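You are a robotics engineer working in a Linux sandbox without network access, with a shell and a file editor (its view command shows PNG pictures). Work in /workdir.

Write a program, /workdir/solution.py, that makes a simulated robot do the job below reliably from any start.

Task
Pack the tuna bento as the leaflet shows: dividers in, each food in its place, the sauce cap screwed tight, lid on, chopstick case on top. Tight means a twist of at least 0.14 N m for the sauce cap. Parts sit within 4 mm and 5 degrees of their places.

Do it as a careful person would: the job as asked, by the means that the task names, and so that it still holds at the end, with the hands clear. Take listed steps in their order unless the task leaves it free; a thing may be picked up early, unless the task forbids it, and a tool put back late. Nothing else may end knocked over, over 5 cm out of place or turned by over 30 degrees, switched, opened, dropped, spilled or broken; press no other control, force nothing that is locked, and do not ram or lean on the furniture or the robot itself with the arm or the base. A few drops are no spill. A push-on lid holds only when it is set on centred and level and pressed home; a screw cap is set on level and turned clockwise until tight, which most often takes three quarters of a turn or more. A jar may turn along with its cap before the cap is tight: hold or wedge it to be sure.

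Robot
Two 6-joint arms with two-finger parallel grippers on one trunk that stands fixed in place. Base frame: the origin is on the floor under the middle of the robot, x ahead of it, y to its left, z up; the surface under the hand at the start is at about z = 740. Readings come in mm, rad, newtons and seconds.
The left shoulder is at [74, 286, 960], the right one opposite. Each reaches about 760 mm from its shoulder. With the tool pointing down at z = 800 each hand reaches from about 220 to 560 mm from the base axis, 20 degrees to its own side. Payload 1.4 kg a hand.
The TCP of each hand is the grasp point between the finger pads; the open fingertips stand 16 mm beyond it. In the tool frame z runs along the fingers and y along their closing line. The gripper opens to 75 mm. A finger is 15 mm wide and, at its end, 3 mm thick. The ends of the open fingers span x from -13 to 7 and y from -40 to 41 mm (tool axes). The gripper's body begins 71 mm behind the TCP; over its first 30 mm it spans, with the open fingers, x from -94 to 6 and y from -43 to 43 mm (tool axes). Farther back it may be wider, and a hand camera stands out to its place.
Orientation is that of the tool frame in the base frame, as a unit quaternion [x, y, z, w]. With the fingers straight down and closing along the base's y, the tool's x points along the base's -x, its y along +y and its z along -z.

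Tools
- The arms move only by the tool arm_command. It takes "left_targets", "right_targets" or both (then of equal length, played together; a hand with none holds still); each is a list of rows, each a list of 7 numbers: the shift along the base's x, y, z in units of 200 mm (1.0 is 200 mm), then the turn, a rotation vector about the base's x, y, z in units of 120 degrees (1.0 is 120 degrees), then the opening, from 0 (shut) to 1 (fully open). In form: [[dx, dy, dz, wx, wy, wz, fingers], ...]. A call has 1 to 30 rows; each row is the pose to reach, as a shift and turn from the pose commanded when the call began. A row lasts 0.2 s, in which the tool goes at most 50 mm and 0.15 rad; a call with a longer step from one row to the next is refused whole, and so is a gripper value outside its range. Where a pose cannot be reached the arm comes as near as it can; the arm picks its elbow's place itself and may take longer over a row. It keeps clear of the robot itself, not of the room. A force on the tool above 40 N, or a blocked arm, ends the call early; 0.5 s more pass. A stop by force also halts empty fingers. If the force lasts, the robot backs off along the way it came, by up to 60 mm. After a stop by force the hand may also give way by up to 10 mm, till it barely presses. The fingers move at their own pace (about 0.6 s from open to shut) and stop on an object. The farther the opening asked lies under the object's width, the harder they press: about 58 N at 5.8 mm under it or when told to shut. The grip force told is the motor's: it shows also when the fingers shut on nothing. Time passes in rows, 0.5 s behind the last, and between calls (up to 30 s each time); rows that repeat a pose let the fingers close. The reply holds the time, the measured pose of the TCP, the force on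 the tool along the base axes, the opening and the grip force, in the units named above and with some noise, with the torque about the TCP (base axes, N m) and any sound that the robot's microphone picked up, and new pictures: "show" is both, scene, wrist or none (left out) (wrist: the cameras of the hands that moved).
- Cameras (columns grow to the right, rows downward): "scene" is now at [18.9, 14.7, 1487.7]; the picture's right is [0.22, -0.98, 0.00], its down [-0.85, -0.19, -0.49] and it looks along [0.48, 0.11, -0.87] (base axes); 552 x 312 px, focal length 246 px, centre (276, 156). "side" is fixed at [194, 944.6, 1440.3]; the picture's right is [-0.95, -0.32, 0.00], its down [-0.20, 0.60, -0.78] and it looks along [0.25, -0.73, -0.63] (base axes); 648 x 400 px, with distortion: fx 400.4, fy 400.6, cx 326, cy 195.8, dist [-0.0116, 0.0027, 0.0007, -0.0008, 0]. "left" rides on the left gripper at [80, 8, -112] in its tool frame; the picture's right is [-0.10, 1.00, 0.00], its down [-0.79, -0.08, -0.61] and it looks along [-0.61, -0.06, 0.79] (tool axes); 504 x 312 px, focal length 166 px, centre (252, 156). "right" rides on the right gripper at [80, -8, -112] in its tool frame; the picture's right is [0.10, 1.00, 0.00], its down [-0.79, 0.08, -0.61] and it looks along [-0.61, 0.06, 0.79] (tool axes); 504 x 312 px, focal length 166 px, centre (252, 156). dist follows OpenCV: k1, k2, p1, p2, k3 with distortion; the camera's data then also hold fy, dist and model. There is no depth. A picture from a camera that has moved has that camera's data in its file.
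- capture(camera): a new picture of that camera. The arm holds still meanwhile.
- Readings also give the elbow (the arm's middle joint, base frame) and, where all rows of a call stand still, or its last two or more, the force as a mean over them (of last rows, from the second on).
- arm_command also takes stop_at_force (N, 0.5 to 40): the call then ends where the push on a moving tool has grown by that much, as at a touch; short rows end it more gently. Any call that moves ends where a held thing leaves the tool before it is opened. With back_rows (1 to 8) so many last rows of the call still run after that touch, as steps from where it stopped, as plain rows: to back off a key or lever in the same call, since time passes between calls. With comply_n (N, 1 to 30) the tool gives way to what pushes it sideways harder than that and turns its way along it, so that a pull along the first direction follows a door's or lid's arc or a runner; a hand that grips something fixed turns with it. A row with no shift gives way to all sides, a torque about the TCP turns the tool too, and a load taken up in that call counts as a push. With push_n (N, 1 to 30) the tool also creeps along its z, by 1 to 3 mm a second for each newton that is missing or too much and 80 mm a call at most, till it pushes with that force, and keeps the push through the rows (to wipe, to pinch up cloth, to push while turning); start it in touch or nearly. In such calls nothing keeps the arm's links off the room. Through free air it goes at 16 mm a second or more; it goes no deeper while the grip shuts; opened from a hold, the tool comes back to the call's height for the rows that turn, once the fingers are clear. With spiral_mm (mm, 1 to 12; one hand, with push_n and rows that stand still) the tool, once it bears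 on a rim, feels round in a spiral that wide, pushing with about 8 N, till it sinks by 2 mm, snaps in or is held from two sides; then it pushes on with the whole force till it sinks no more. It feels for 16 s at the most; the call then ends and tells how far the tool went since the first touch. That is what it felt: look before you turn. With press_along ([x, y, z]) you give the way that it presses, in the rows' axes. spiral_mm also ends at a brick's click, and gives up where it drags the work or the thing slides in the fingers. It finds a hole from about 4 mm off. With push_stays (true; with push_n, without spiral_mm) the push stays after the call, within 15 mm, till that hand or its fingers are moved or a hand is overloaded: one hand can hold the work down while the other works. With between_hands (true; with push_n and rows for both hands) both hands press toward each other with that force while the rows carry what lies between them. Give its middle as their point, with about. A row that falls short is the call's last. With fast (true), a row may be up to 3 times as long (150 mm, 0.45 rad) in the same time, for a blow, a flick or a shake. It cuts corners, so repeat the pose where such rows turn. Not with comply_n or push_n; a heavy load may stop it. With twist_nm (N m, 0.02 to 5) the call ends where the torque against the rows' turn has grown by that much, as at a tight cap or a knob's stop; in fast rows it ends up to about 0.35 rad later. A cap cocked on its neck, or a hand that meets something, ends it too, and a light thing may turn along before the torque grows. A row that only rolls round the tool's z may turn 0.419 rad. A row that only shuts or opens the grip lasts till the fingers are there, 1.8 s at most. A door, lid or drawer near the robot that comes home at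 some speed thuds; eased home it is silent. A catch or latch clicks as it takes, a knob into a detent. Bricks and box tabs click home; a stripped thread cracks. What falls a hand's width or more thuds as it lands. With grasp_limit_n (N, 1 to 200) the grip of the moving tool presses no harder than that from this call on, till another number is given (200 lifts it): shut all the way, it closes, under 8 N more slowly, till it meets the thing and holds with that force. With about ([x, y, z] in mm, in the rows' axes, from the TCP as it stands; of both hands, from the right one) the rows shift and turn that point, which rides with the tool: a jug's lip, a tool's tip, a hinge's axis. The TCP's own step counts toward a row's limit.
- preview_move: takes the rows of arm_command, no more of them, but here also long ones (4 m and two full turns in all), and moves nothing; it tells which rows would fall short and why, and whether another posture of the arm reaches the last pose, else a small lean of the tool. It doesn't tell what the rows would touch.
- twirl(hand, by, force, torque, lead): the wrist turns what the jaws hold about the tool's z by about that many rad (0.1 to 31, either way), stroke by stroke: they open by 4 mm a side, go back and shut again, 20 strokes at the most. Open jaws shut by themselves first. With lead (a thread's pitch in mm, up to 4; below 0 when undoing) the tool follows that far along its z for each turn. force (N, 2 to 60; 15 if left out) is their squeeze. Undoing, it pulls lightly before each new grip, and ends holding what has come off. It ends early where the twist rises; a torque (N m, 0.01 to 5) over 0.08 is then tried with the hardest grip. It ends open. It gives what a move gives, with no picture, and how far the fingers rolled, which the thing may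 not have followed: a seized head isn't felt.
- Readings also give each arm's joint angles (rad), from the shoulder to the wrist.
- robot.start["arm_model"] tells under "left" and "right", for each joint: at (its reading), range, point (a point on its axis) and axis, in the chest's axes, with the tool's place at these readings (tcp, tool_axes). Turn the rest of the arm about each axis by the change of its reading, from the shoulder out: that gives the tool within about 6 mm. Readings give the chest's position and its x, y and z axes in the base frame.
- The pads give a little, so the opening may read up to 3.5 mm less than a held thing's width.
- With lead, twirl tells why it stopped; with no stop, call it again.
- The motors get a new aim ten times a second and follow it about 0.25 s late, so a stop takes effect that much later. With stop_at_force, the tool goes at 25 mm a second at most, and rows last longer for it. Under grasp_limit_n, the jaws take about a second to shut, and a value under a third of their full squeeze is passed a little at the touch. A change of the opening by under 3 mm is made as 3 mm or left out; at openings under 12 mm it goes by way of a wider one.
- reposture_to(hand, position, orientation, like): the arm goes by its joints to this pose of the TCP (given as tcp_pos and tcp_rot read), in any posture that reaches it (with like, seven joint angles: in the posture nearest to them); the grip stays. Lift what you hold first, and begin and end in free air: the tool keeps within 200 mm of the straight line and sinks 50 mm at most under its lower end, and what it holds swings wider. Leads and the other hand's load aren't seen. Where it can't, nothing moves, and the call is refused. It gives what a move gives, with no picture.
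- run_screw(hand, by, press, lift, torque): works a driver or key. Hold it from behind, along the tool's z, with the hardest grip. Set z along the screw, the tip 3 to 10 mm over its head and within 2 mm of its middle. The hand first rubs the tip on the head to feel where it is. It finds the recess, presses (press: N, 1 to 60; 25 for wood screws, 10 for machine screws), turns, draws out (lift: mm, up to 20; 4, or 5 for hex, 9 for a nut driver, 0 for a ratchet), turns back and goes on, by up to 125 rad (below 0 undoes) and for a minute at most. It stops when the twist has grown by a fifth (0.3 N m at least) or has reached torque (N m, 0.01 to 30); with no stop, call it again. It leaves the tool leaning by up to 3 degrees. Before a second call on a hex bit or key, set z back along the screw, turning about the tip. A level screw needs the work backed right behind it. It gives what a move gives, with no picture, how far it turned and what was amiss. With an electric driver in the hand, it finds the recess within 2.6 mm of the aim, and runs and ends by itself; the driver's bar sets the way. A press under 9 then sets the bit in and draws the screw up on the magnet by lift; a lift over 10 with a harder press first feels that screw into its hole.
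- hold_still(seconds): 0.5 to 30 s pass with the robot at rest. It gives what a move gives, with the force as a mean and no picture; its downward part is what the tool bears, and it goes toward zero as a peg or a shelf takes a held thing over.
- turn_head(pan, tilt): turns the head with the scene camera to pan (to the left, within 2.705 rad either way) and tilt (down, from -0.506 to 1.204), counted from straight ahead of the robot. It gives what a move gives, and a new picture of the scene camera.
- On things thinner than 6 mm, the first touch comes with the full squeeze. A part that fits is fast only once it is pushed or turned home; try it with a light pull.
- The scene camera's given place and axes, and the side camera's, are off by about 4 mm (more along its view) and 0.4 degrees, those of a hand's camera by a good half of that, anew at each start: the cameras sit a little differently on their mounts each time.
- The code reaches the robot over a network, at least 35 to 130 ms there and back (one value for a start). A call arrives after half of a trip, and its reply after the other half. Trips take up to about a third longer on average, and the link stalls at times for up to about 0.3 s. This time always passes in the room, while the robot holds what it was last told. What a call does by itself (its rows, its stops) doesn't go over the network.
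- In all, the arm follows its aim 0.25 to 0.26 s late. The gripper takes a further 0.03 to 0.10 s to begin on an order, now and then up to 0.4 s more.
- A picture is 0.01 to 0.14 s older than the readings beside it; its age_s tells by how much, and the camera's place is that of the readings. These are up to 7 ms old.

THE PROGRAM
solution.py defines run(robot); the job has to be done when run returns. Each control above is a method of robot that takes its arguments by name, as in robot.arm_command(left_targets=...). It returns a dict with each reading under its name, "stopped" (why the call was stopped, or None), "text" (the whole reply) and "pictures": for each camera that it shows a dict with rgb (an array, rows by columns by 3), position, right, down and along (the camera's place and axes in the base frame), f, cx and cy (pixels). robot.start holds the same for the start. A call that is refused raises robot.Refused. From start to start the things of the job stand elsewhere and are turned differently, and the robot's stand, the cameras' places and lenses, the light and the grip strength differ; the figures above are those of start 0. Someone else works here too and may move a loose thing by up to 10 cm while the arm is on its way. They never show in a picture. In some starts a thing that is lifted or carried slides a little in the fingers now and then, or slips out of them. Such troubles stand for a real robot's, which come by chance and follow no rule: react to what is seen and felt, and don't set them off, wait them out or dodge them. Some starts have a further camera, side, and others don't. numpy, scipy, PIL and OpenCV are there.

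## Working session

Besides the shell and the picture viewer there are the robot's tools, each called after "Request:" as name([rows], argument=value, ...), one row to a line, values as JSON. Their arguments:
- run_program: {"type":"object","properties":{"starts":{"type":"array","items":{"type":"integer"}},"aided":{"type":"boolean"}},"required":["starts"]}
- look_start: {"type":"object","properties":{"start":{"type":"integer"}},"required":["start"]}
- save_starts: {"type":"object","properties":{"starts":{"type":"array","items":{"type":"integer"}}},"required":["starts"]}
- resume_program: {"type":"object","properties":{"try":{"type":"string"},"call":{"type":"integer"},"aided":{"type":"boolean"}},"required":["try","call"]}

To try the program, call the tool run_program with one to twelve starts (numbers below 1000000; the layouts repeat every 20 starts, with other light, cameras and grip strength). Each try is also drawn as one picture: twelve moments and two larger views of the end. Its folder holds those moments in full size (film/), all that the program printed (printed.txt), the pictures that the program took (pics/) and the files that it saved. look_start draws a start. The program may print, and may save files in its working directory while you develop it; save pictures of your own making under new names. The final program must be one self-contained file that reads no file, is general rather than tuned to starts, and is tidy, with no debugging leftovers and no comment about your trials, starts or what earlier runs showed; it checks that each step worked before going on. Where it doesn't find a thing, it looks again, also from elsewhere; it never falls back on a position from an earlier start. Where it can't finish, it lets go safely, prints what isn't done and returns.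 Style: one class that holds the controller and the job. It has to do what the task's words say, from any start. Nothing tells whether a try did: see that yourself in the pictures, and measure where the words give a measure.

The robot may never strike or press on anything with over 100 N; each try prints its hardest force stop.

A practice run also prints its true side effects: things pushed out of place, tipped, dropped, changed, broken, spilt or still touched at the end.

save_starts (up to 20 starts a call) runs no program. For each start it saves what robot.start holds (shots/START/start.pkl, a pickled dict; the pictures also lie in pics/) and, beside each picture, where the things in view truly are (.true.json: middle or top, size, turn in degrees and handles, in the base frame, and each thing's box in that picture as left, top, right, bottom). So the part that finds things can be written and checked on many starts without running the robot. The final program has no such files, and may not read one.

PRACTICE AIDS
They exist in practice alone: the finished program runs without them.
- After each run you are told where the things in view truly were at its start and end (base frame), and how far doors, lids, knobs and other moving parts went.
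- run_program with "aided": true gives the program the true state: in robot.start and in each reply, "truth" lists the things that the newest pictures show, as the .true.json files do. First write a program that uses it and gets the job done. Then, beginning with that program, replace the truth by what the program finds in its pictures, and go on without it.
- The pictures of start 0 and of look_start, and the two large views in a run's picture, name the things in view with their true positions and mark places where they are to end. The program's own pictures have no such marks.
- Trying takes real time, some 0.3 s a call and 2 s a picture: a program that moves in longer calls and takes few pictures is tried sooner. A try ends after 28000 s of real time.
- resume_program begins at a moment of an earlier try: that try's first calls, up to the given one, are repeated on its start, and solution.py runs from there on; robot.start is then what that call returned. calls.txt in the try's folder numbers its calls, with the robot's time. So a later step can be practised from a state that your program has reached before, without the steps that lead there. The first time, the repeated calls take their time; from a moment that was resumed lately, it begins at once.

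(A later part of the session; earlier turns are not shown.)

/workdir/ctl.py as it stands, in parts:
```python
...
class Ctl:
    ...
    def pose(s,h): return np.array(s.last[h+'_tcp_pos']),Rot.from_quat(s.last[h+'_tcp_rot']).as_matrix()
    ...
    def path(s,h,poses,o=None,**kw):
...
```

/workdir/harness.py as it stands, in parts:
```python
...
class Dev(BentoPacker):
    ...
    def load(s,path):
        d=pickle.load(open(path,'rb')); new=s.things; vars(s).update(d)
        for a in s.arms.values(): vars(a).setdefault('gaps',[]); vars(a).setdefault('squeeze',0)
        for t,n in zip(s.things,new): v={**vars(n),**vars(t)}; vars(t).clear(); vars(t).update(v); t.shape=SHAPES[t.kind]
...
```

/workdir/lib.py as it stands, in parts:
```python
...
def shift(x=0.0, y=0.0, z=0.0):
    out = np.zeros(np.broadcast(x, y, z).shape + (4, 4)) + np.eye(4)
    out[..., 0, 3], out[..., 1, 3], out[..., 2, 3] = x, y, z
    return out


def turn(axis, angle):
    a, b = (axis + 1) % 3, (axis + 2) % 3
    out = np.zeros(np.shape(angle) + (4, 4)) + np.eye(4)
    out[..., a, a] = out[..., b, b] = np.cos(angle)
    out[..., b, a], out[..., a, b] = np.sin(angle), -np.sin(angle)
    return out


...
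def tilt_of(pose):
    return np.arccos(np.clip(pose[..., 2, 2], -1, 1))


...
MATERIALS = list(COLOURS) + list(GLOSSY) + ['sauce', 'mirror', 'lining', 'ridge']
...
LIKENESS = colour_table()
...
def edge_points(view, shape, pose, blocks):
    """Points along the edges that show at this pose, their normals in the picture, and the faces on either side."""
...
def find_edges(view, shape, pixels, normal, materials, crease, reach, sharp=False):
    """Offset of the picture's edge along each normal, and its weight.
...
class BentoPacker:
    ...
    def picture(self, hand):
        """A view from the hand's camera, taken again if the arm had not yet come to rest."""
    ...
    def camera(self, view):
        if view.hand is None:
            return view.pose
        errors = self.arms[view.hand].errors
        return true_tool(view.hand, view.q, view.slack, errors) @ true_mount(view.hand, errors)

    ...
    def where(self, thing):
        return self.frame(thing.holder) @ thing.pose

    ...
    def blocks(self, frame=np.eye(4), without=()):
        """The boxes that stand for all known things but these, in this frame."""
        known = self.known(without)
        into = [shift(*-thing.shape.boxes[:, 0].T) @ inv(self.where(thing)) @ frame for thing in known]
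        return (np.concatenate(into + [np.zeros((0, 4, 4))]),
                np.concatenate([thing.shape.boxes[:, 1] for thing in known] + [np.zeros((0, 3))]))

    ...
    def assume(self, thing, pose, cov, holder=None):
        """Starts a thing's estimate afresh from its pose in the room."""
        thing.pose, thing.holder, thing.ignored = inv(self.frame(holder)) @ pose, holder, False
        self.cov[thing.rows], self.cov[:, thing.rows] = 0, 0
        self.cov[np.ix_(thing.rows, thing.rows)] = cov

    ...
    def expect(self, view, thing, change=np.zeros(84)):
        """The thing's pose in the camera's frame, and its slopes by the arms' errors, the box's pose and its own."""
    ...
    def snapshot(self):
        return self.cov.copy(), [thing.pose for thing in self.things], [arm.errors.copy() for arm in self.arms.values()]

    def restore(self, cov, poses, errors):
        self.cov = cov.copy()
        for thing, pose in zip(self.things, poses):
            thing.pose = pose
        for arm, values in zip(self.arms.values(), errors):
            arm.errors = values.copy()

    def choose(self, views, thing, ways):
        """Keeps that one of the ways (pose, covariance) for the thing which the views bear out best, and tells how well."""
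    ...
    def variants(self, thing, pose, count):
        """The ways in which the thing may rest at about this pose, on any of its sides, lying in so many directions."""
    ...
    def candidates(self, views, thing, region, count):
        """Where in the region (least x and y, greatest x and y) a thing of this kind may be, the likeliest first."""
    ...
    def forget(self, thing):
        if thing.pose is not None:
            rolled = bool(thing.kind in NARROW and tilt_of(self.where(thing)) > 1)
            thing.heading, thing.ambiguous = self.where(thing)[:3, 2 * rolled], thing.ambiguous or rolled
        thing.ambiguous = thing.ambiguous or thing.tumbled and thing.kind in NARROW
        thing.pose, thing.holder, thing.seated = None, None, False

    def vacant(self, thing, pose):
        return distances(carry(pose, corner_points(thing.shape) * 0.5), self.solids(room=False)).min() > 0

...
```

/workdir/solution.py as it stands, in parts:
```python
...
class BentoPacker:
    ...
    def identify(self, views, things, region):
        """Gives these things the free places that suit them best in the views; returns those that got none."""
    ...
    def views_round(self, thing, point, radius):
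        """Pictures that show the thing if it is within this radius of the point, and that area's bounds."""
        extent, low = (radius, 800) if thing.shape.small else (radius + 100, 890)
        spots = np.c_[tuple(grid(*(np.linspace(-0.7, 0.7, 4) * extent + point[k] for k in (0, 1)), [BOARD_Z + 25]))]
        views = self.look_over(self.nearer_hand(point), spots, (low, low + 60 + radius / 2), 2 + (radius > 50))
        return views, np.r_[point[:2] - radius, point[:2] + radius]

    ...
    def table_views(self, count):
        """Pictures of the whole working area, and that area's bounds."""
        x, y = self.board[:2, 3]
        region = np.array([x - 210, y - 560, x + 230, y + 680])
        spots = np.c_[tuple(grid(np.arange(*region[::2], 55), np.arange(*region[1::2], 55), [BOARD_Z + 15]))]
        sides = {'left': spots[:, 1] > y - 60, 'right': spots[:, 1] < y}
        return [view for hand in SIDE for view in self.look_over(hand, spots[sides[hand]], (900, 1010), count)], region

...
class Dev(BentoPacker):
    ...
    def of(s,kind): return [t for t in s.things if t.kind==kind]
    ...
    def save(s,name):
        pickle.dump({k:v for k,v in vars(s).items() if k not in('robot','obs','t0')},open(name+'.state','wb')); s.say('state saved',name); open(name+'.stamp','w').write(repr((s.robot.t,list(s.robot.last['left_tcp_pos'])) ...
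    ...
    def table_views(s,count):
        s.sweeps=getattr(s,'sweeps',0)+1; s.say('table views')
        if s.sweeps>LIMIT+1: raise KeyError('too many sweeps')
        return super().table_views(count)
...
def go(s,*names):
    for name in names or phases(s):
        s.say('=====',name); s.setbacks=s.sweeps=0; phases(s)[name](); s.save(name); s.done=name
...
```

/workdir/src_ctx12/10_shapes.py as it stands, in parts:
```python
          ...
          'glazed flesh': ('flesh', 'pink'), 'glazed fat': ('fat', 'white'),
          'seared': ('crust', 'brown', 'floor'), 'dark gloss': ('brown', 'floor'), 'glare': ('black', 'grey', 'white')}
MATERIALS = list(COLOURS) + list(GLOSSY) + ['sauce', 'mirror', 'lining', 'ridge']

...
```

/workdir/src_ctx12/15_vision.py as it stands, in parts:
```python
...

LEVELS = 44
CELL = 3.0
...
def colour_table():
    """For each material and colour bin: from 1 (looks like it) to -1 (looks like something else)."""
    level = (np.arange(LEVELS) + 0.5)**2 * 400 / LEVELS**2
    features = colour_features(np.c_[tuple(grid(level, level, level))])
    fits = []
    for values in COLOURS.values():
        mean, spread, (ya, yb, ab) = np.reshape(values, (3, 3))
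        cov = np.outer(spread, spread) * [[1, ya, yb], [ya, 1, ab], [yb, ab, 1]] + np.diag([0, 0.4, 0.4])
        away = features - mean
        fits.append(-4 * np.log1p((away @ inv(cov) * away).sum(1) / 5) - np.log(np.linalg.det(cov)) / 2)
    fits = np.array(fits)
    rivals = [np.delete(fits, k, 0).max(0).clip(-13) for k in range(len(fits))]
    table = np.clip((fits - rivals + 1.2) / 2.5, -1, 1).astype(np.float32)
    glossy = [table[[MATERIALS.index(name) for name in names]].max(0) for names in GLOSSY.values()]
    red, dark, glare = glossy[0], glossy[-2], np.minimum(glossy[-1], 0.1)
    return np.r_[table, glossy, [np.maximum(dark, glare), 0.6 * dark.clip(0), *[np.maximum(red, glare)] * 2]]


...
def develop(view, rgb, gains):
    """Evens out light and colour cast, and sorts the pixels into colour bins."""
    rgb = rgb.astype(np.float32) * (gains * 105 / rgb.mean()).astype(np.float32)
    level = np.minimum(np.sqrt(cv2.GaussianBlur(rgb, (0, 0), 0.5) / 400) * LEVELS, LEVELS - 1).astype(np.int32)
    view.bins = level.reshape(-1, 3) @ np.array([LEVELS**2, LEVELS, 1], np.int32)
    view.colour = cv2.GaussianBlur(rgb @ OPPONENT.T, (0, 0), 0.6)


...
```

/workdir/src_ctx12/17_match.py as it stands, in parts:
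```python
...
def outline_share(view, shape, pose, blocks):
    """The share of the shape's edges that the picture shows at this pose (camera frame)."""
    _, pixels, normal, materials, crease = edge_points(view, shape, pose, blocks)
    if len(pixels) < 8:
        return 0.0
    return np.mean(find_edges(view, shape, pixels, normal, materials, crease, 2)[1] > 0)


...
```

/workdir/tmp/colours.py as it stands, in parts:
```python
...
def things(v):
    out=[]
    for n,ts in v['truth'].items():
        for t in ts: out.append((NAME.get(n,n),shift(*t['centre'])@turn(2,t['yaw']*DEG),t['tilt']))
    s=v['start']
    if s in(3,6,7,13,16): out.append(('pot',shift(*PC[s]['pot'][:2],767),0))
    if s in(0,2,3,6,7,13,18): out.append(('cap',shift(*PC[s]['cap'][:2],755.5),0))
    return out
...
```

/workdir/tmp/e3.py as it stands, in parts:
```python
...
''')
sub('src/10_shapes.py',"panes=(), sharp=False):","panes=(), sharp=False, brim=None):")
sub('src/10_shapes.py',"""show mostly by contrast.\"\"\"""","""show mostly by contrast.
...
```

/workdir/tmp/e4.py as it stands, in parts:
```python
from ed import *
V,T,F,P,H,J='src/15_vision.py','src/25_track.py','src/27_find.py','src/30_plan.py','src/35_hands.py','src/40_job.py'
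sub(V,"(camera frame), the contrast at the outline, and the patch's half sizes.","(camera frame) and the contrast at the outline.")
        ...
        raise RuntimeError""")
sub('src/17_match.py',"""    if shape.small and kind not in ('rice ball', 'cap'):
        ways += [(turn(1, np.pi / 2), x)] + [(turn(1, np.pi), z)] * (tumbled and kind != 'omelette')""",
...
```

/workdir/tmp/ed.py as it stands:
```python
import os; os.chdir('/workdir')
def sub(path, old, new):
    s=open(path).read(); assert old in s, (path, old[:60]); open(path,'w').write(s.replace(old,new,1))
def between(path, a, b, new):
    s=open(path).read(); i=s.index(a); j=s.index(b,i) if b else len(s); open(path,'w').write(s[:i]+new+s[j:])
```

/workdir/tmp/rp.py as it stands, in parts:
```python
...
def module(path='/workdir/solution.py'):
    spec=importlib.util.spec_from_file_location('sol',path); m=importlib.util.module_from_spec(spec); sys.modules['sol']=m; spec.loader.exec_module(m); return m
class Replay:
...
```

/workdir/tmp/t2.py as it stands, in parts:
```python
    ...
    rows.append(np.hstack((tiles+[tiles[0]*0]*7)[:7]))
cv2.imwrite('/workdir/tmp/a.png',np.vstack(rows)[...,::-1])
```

```bash
cd /workdir; cp runs/035_start16/solution.py tmp/sol035.py; cat > tmp/t4.py <<'EOF'
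from rp import *
m=module('/workdir/tmp/sol035.py')
for st in (16,36,56,76):
    run=f'/workdir/runs/035_start{st}'; os.chdir('/workdir/tmp/rp'); r=Replay(run,999); save=m.Dev.save; m.Dev.save=lambda s,name:None; s=m.Dev(r); K=[]
    old=s.identify
    def ident(views,things,region):
        if things[0].kind not in('box','lid'): K.append((views,region)); save(s,f'/workdir/tmp/t4_{st}_pre')
        return old(views,things,region)
    m.Dev.identify_old=m.Dev.identify
    def ident(s,views,things,region):
        if things[0].kind not in('box','lid'): K.append((views,region))
        return m.BentoPacker.identify(s,views,things,region)
    m.Dev.identify=ident
    s.quiet=True; m.go(s,'survey'); th=s.of('tuna')[0]; p=np.array([228.,-378,751])
    for radius in (30,30,140): K.append(s.views_round(th,p,radius))
    K.append(s.table_views(5)); save(s,f'/workdir/tmp/t4_{st}'); m.Dev.save=save
    pickle.dump(K,open(f'/workdir/tmp/t4_{st}.views','wb')); print(st,[len(k[0]) for k in K])
EOF
time python tmp/t4.py 2>&1 | tail -20
```

```text
[35] t=91 table views
[71] t=181 table views
[94] t=234 state saved /workdir/tmp/t4_16
16 [10, 2, 2, 3, 10]
[0] t=0 ===== survey
[36] t=88 table views
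[45] t=108  see long divider  FAILED -0.17 0.40
[74] t=188 table views
[96] t=242 state saved /workdir/tmp/t4_36
36 [10, 2, 2, 3, 10]
[0] t=0 ===== survey
[36] t=87 table views
[72] t=177 table views
[95] t=237 state saved /workdir/tmp/t4_56
56 [10, 2, 2, 3, 10]
[0] t=0 ===== survey
[36] t=85 table views
[72] t=178 table views
[94] t=229 state saved /workdir/tmp/t4_76
76 [10, 2, 2, 3, 10]
real	1m24.318s
user	1m35.448s
sys	0m0.692s
```

```bash
cd /workdir; cat > tmp/t5.py <<'EOF'
from rp import *
m=module(); P=np.array([228.,-378,751]); T=pickle.load(open('/workdir/tmp/truths.pkl','rb'))[16]
def test(st):
    os.chdir('/workdir/tmp/rp'); s=m.Dev(Replay(f'/workdir/runs/035_start{st}',999)); s.load(f'/workdir/tmp/t4_{st}.state'); s.quiet=True; s.say=lambda *a:None
    K=pickle.load(open(f'/workdir/tmp/t4_{st}.views','rb')); C=np.array([t['centre'] for t in T if 'tuna' in t['name'] and t['tilt']<45])
    th=max(s.of('tuna'),key=lambda t:np.linalg.norm(C-s.where(t)[:3,3],axis=1).min()); s.forget(th); out=[]
    for k,(views,region) in enumerate(K):
        s.forget(th); F=[e for e in s.candidates(views,th,region,6) if s.vacant(th,e.pose)]; L=[]
        for e in F:
            if all(np.linalg.norm(e.pose[:3,3]-o.pose[:3,3])>25 for o in L): L.append(e)
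        line=f'{st} {k} '+' '.join('%s%.0f(%.2f %.2f t%.0f)'%('*' if np.linalg.norm(e.pose[:3,3]-P)<25 else '',e.merit,e.share,e.outline,m.tilt_of(e.pose)*57.3) for e in L[:4])
        if k in(1,2) and F:
            snap=s.snapshot(); s.identify(views,[th],region); s.examined=th; r=s.choose(views,th,s.variants(th,s.where(th),12)); W=s.where(th)
            line+=' -> %.2f %s tilt %.0f y-axis %s'%(r,W[:3,3]-P,m.tilt_of(W)*57.3,W[:3,1].round(2).tolist()); s.restore(*snap)
        out.append(line)
    return '\n'.join(out)
from multiprocessing import Pool
for o in Pool(2).map(test,(16,36,56,76)): print(o)
EOF
time python tmp/t5.py
```

```text
multiprocessing.pool.RemoteTraceback: 
"""
Traceback (most recent call last):
  File "/workdir/tmp/t5.py", line 13, in test
    snap=s.snapshot(); s.identify(views,[th],region); s.examined=th; r=s.choose(views,th,s.variants(th,s.where(th),12)); W=s.where(th)
                                                                                                       ~~~~~~~^^^^
  File "/workdir/solution.py", line 1032, in where
    return self.frame(thing.holder) @ thing.pose
           ~~~~~~~~~~~~~~~~~~~~~~~~~^~~~~~~~~~~~
ValueError: matmul: Input operand 1 does not have enough dimensions (has 0, gufunc core with signature (n?,k),(k,m?)->(n?,m?) requires 1)
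"""

The above exception was the direct cause of the following exception:

Traceback (most recent call last):
  File "/workdir/tmp/t5.py", line 18, in <module>
    for o in Pool(2).map(test,(16,36,56,76)): print(o)
             ~~~~~~~~~~~^^^^^^^^^^^^^^^^^^^^
ValueError: matmul: Input operand 1 does not have enough dimensions (has 0, gufunc core with signature (n?,k),(k,m?)->(n?,m?) requires 1)

real	0m41.582s
user	1m7.248s
sys	0m0.642s
```

```bash
cd /workdir; python - <<'EOF'
import sys; sys.path.insert(0,'tmp')
from ed import *
sub('tmp/t5.py',"""        if k in(1,2) and F:
            snap=s.snapshot(); s.identify(views,[th],region); s.examined=th;""","""        snap=s.snapshot()
        if k in(1,2) and not s.identify(views,[th],region):
            s.examined=th;""")
EOF
time python tmp/t5.py
```

```text
16 0 253(0.88 0.45 t90) 250(0.94 0.38 t90) 229(0.84 0.71 t101)
16 1 *156(0.62 0.44 t90) -> 0.46 [-10.3  -5.7   0.5] tilt 90 y-axis [-0.03, -1.0, 0.0]
16 2 *70(0.49 0.37 t90) -> 0.52 [ -7.8 -13.8   0.3] tilt 91 y-axis [0.03, 1.0, -0.0]
16 3 *177(0.61 0.58 t90) 169(0.71 0.38 t90) 114(0.61 0.37 t90) 80(0.58 0.34 t90)
16 4 311(0.86 0.41 t90) 268(0.87 0.32 t90) 89(0.49 0.64 t115)
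36 0 
36 1 *11(0.14 0.59 t90) -> 0.41 [ -8.2 -12.3   0.2] tilt 90 y-axis [-0.01, -1.0, -0.0]
36 2 *30(0.31 0.33 t90)
36 3 44(0.47 0.32 t90) 26(0.28 0.35 t90) *19(0.21 0.64 t90)
36 4 229(0.83 0.32 t90) 118(0.57 0.82 t90)
56 0 376(0.92 0.77 t90) 368(0.89 0.32 t90) 323(0.80 0.50 t90) 252(0.84 0.71 t90)
56 1 325(0.87 0.37 t90) -> 0.44 [-44.3 -12.1  -0. ] tilt 90 y-axis [0.03, 1.0, 0.0]
56 2 *28(0.32 0.30 t90)
56 3 *98(0.48 0.57 t90) 97(0.46 0.38 t97) 78(0.45 0.34 t89) *36(0.34 0.47 t90)
56 4 428(0.94 0.43 t90) 259(0.98 0.62 t90) 245(0.94 0.59 t90) 109(0.97 0.31 t70)
76 0 178(0.72 0.31 t90)
76 1 218(0.83 0.30 t90) *81(0.52 0.38 t90) -> 0.36 [-46.6 -20.7   0.3] tilt 90 y-axis [-0.02, -1.0, -0.0]
76 2 *76(0.45 0.45 t90) -> 0.55 [ -6.3 -13.    0.3] tilt 90 y-axis [0.04, 1.0, -0.0]
76 3 *91(0.56 0.37 t90) 36(0.34 0.31 t90) 4(0.17 0.50 t90)
76 4 301(0.97 0.55 t90) 279(0.89 0.50 t109) 232(0.92 0.45 t90) 194(0.89 0.38 t90)
real	0m45.050s
user	1m23.860s
sys	0m0.811s
```

```bash
cd /workdir; rm -rf src_ctx13; cp -r src src_ctx13; python - <<'EOF'
import sys; sys.path.insert(0,'tmp')
from ed import *
sub('tmp/t5.py',"    th=max(","""    R=Replay(f'/workdir/runs/035_start{st}',999)
    for views,_ in K:
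        for v in views: m.develop(v,R.picture(v.n)[1]['rgb'],v.gains)
    th=max(""")
sub('src/15_vision.py',"LEVELS = 44","LEVELS = 80")
sub('src/10_shapes.py',"""'seared': ('crust', 'brown', 'floor'), 'dark gloss'""","""'dark crust': ('crust', 'brown', 'floor'), 'dark gloss'""")
sub('src/10_shapes.py',"""['sauce', 'mirror', 'lining', 'ridge']""","""['seared', 'sauce', 'mirror', 'lining', 'ridge']""")
sub('src/15_vision.py',"""    red, dark, glare = glossy[0], glossy[-2], np.minimum(glossy[-1], 0.1)
    return np.r_[table, glossy, [np.maximum(dark, glare), 0.6 * dark.clip(0), *[np.maximum(red, glare)] * 2]]
""","""    red, crust, dark, glare = glossy[0], glossy[-3], glossy[-2], np.minimum(glossy[-1], 0.1)
    light, warm, tint = features.T.astype(np.float32)
    lit = np.min([warm - tint + 0.4, 3.5 - warm + tint, warm - 1, 13 - warm, (light + 7 * warm + 15) / 10], 0).clip(-1, 1)
    return np.r_[table, glossy, [np.maximum(lit, np.minimum(crust, 0.4)), np.maximum(dark, glare), 0.6 * dark.clip(0),
                                 *[np.maximum(red, glare)] * 2]]
""")
EOF
./build.sh exp/j1.py; time python -c "import solution"; time python tmp/t5.py
```

```text
16 0 *186(0.51 0.65 t90) 37(0.39 0.32 t90)
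16 1 *156(0.58 0.41 t141) -> 0.43 [-11.3  -5.4   0.6] tilt 90 y-axis [-0.02, -1.0, -0.0]
16 2 *121(0.64 0.31 t90) -> 0.32 [-10.1  13.3  -0.4] tilt 90 y-axis [-0.06, -1.0, 0.0]
16 3 *219(0.60 0.55 t143) 97(0.59 0.35 t90) 33(0.37 0.34 t90) 8(0.17 0.55 t90)
16 4 13(0.22 0.51 t71) 11(0.19 0.42 t27)
36 0 *106(0.34 0.78 t90) 16(0.23 0.31 t15)
36 1 *85(0.40 0.51 t123) -> 0.49 [-8.  -5.6  0.1] tilt 90 y-axis [0.01, 1.0, 0.0]
36 2 *105(0.44 0.68 t90) *63(0.37 0.57 t90) -> 0.50 [-5.5 -8.7  0. ] tilt 90 y-axis [-0.02, -1.0, -0.01]
36 3 *84(0.45 0.57 t90)
36 4 61(0.40 0.37 t90) 34(0.42 0.32 t90) 18(0.26 0.70 t63)
56 0 *106(0.38 0.64 t143) 87(0.38 0.56 t90) 68(0.43 0.65 t90) 41(0.43 0.47 t65)
56 1 *107(0.45 0.44 t143) -> 0.45 [-8.7 -8.6  0.1] tilt 90 y-axis [0.02, 1.0, 0.0]
56 2 *115(0.61 0.32 t90) -> 0.43 [-7.8 -8.4 -0.1] tilt 91 y-axis [-0.0, -1.0, 0.0]
56 3 *166(0.61 0.57 t90) 84(0.49 0.33 t136) 42(0.31 0.49 t90) 20(0.27 0.38 t90)
56 4 *160(0.50 0.63 t90) 59(0.55 0.41 t90) 13(0.32 0.32 t111) 8(0.15 0.48 t0)
76 0 *173(0.53 0.67 t90) 43(0.39 0.41 t90) 33(0.33 0.39 t90) 8(0.19 0.47 t90)
76 1 *150(0.58 0.39 t144) -> 0.52 [-8.2 -8.5  0.2] tilt 90 y-axis [-0.01, -1.0, 0.0]
76 2 *125(0.57 0.31 t122) -> 0.51 [-11.2  -6.3  -0.1] tilt 90 y-axis [0.02, -1.0, 0.0]
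76 3 *183(0.56 0.53 t143) 39(0.30 0.44 t90) 25(0.27 0.48 t90) 10(0.19 0.47 t90)
76 4 *180(0.52 0.54 t139) 61(0.48 0.43 t90) 60(0.44 0.49 t90) 40(0.39 0.53 t90)
real	0m1.099s
user	0m0.819s
sys	0m0.276s

real	0m45.365s
user	1m26.279s
sys	0m0.295s
```

```bash
cd /workdir; cat > tmp/t6.py <<'EOF'
from rp import *
m=module(); P=np.array([228.,-378,751]); T=pickle.load(open('/workdir/tmp/truths.pkl','rb'))[16]
def test(st):
    os.chdir('/workdir/tmp/rp'); R=Replay(f'/workdir/runs/035_start{st}',999); s=m.Dev(R); s.load(f'/workdir/tmp/t4_{st}.state'); s.quiet=True; s.say=lambda *a:None
    K=pickle.load(open(f'/workdir/tmp/t4_{st}.views','rb')); C=np.array([t['centre'] for t in T if 'tuna' in t['name'] and t['tilt']<45])
    th=max(s.of('tuna'),key=lambda t:np.linalg.norm(C-s.where(t)[:3,3],axis=1).min()); s.forget(th); tiles=[]; out=[]
    for views,region in K[1:3]:
        for v in views: m.develop(v,R.picture(v.n)[1]['rgb'],v.gains)
        snap=s.snapshot(); s.identify(views,[th],region); s.examined=th; r=s.choose(views,th,s.variants(th,s.where(th),12)); out.append('%d %.2f %s'%(st,r,np.sort(s.merits)[::-1][:8].round(2).tolist()))
        for v in views:
            M,_=s.expect(v,th); pts,px,nm,mat,cr=m.edge_points(v,th.shape,M,s.blocks(s.camera(v),[th])); off,w=m.find_edges(v,th.shape,px,nm,mat,cr,2,True)
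            im=cv2.copyMakeBorder(R.picture(v.n)[1]['rgb'],60,60,60,60,cv2.BORDER_CONSTANT); u,y=px.mean(0).astype(int)
            t=cv2.resize(im[y+15:y+105,u+15:u+105],None,fx=3.5,fy=3.5,interpolation=cv2.INTER_CUBIC)
            for p,o,k in zip(px,off,w): cv2.circle(t,tuple(((p-[u-45,y-45]+.5)*3.5).astype(int)),1,(255,0,0) if k==0 else (0,255,0) if abs(o)<.9 else (0,0,255),-1)
            tiles.append(t)
        s.restore(*snap)
    return np.hstack(tiles),out
from multiprocessing import Pool
O=Pool(2).map(test,(16,36,56,76)); cv2.imwrite('/workdir/tmp/a.png',np.vstack([o[0] for o in O])[...,::-1]); [print(*o[1],sep='\n') for o in O]
EOF
python tmp/t6.py
```

```text
multiprocessing.pool.RemoteTraceback: 
"""
Traceback (most recent call last):
  File "/workdir/tmp/t6.py", line 9, in test
    snap=s.snapshot(); s.identify(views,[th],region); s.examined=th; r=s.choose(views,th,s.variants(th,s.where(th),12)); out.append('%d %.2f %s'%(st,r,np.sort(s.merits)[::-1][:8].round(2).tolist()))
                                                                                                       ~~~~~~~^^^^
  File "/workdir/solution.py", line 1035, in where
    return self.frame(thing.holder) @ thing.pose
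           ~~~~~~~~~~~~~~~~~~~~~~~~~^~~~~~~~~~~~
ValueError: matmul: Input operand 1 does not have enough dimensions (has 0, gufunc core with signature (n?,k),(k,m?)->(n?,m?) requires 1)
"""

The above exception was the direct cause of the following exception:

Traceback (most recent call last):
  File "/workdir/tmp/t6.py", line 19, in <module>
    O=Pool(2).map(test,(16,36,56,76)); cv2.imwrite('/workdir/tmp/a.png',np.vstack([o[0] for o in O])[...,::-1]); [print(*o[1],sep='\n') for o in O]
ValueError: matmul: Input operand 1 does not have enough dimensions (has 0, gufunc core with signature (n?,k),(k,m?)->(n?,m?) requires 1)
```

```bash
cd /workdir; python - <<'EOF'
import sys; sys.path.insert(0,'tmp')
from ed import *
sub('src/17_match.py',"materials, crease, 2)[1] > 0)","materials, crease, 2 + (norm(pose[:3, 3]) < 170))[1] > 0)")
EOF
./build.sh exp/j1.py; python tmp/t6.py 2>&1 | tail -8
```

```text
  File "/workdir/tmp/t6.py", line 19, in <module>
    O=Pool(2).map(test,(16,36,56,76)); cv2.imwrite('/workdir/tmp/a.png',np.vstack([o[0] for o in O])[...,::-1]); [print(*o[1],sep='\n') for o in O]
    return self._map_async(func, iterable, mapstar, chunksize).get()
           ~~~~~~~~~~~~~~~~~~~~~~~~~~~~~~~~~~~~~~~~~~~~~~~~~~~~~~~^^
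    raise self._value
ValueError: matmul: Input operand 1 does not have enough dimensions (has 0, gufunc core with signature (n?,k),(k,m?)->(n?,m?) requires 1)
```

```bash
cd /workdir; cat > tmp/t7.py <<'EOF'
from rp import *
m=module(); P=np.array([228.,-378,751]); T=pickle.load(open('/workdir/tmp/truths.pkl','rb'))[16]
def test(st):
    os.chdir('/workdir/tmp/rp'); R=Replay(f'/workdir/runs/035_start{st}',999); s=m.Dev(R); s.load(f'/workdir/tmp/t4_{st}.state'); s.quiet=True; s.say=lambda *a:None
    K=pickle.load(open(f'/workdir/tmp/t4_{st}.views','rb')); C=np.array([t['centre'] for t in T if 'tuna' in t['name'] and t['tilt']<45])
    th=max(s.of('tuna'),key=lambda t:np.linalg.norm(C-s.where(t)[:3,3],axis=1).min()); s.forget(th); tiles=[]; out=[]
    for views,region in K[1:3]:
        for v in views: m.develop(v,R.picture(v.n)[1]['rgb'],v.gains)
        snap=s.snapshot(); W=m.shift(220,-386,751)@m.turn(1,np.pi/2); s.assume(th,W,np.eye(6)); s.examined=th; r=s.choose(views,th,s.variants(th,s.where(th),12)); out.append('%d %.2f %s'%(st,r,np.sort(s.merits)[::-1][:8].round(2).tolist()))
        for v in views:
            M,_=s.expect(v,th); pts,px,nm,mat,cr=m.edge_points(v,th.shape,M,s.blocks(s.camera(v),[th])); off,w=m.find_edges(v,th.shape,px,nm,mat,cr,2,True)
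            u,y=px.mean(0).astype(int); cut=lambda im:cv2.resize(cv2.copyMakeBorder(im,60,60,60,60,cv2.BORDER_CONSTANT)[y+15:y+105,u+15:u+105],(200,200),interpolation=cv2.INTER_CUBIC)
            t=cut(R.picture(v.n)[1]['rgb']); L=m.LIKENESS[m.MATERIALS.index('seared'),v.bins].reshape(312,504); l=cut(np.dstack([(L*127+128).astype(np.uint8)]*3))
            for p,o,k in zip(px,off,w): cv2.circle(t,tuple(((p-[u-45,y-45]+.5)*200/90).astype(int)),1,(255,0,0) if k==0 else (0,255,0) if abs(o)<.9 else (0,0,255),-1)
            tiles+=[t,l]
        s.restore(*snap)
    return np.hstack(tiles),out
from multiprocessing import Pool
O=Pool(2).map(test,(16,36,56,76)); cv2.imwrite('/workdir/tmp/a.png',np.vstack([o[0] for o in O])[...,::-1]); [print(*o[1],sep='\n') for o in O]
EOF
python tmp/t7.py 2>&1 | tail -8
```

```text
16 0.47 [0.95, 0.84, 0.82, 0.8, 0.7, 0.27, 0.0, 0.0]
16 0.56 [1.12, 0.99, 0.97, 0.96, 0.71, 0.36, 0.36, 0.34]
36 0.44 [0.88, 0.84, 0.42, 0.39, 0.33, 0.29, 0.0, 0.0]
36 0.46 [0.92, 0.82, 0.41, 0.39, 0.37, 0.36, 0.28, 0.0]
56 0.45 [0.89, 0.89, 0.81, 0.43, 0.38, 0.31, 0.0, 0.0]
56 0.45 [0.89, 0.85, 0.81, 0.77, 0.74, 0.39, 0.37, 0.0]
76 0.54 [1.09, 0.91, 0.88, 0.76, 0.66, 0.41, 0.0, 0.0]
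76 0.53 [1.07, 0.96, 0.78, 0.77, 0.76, 0.0, 0.0, 0.0]
```

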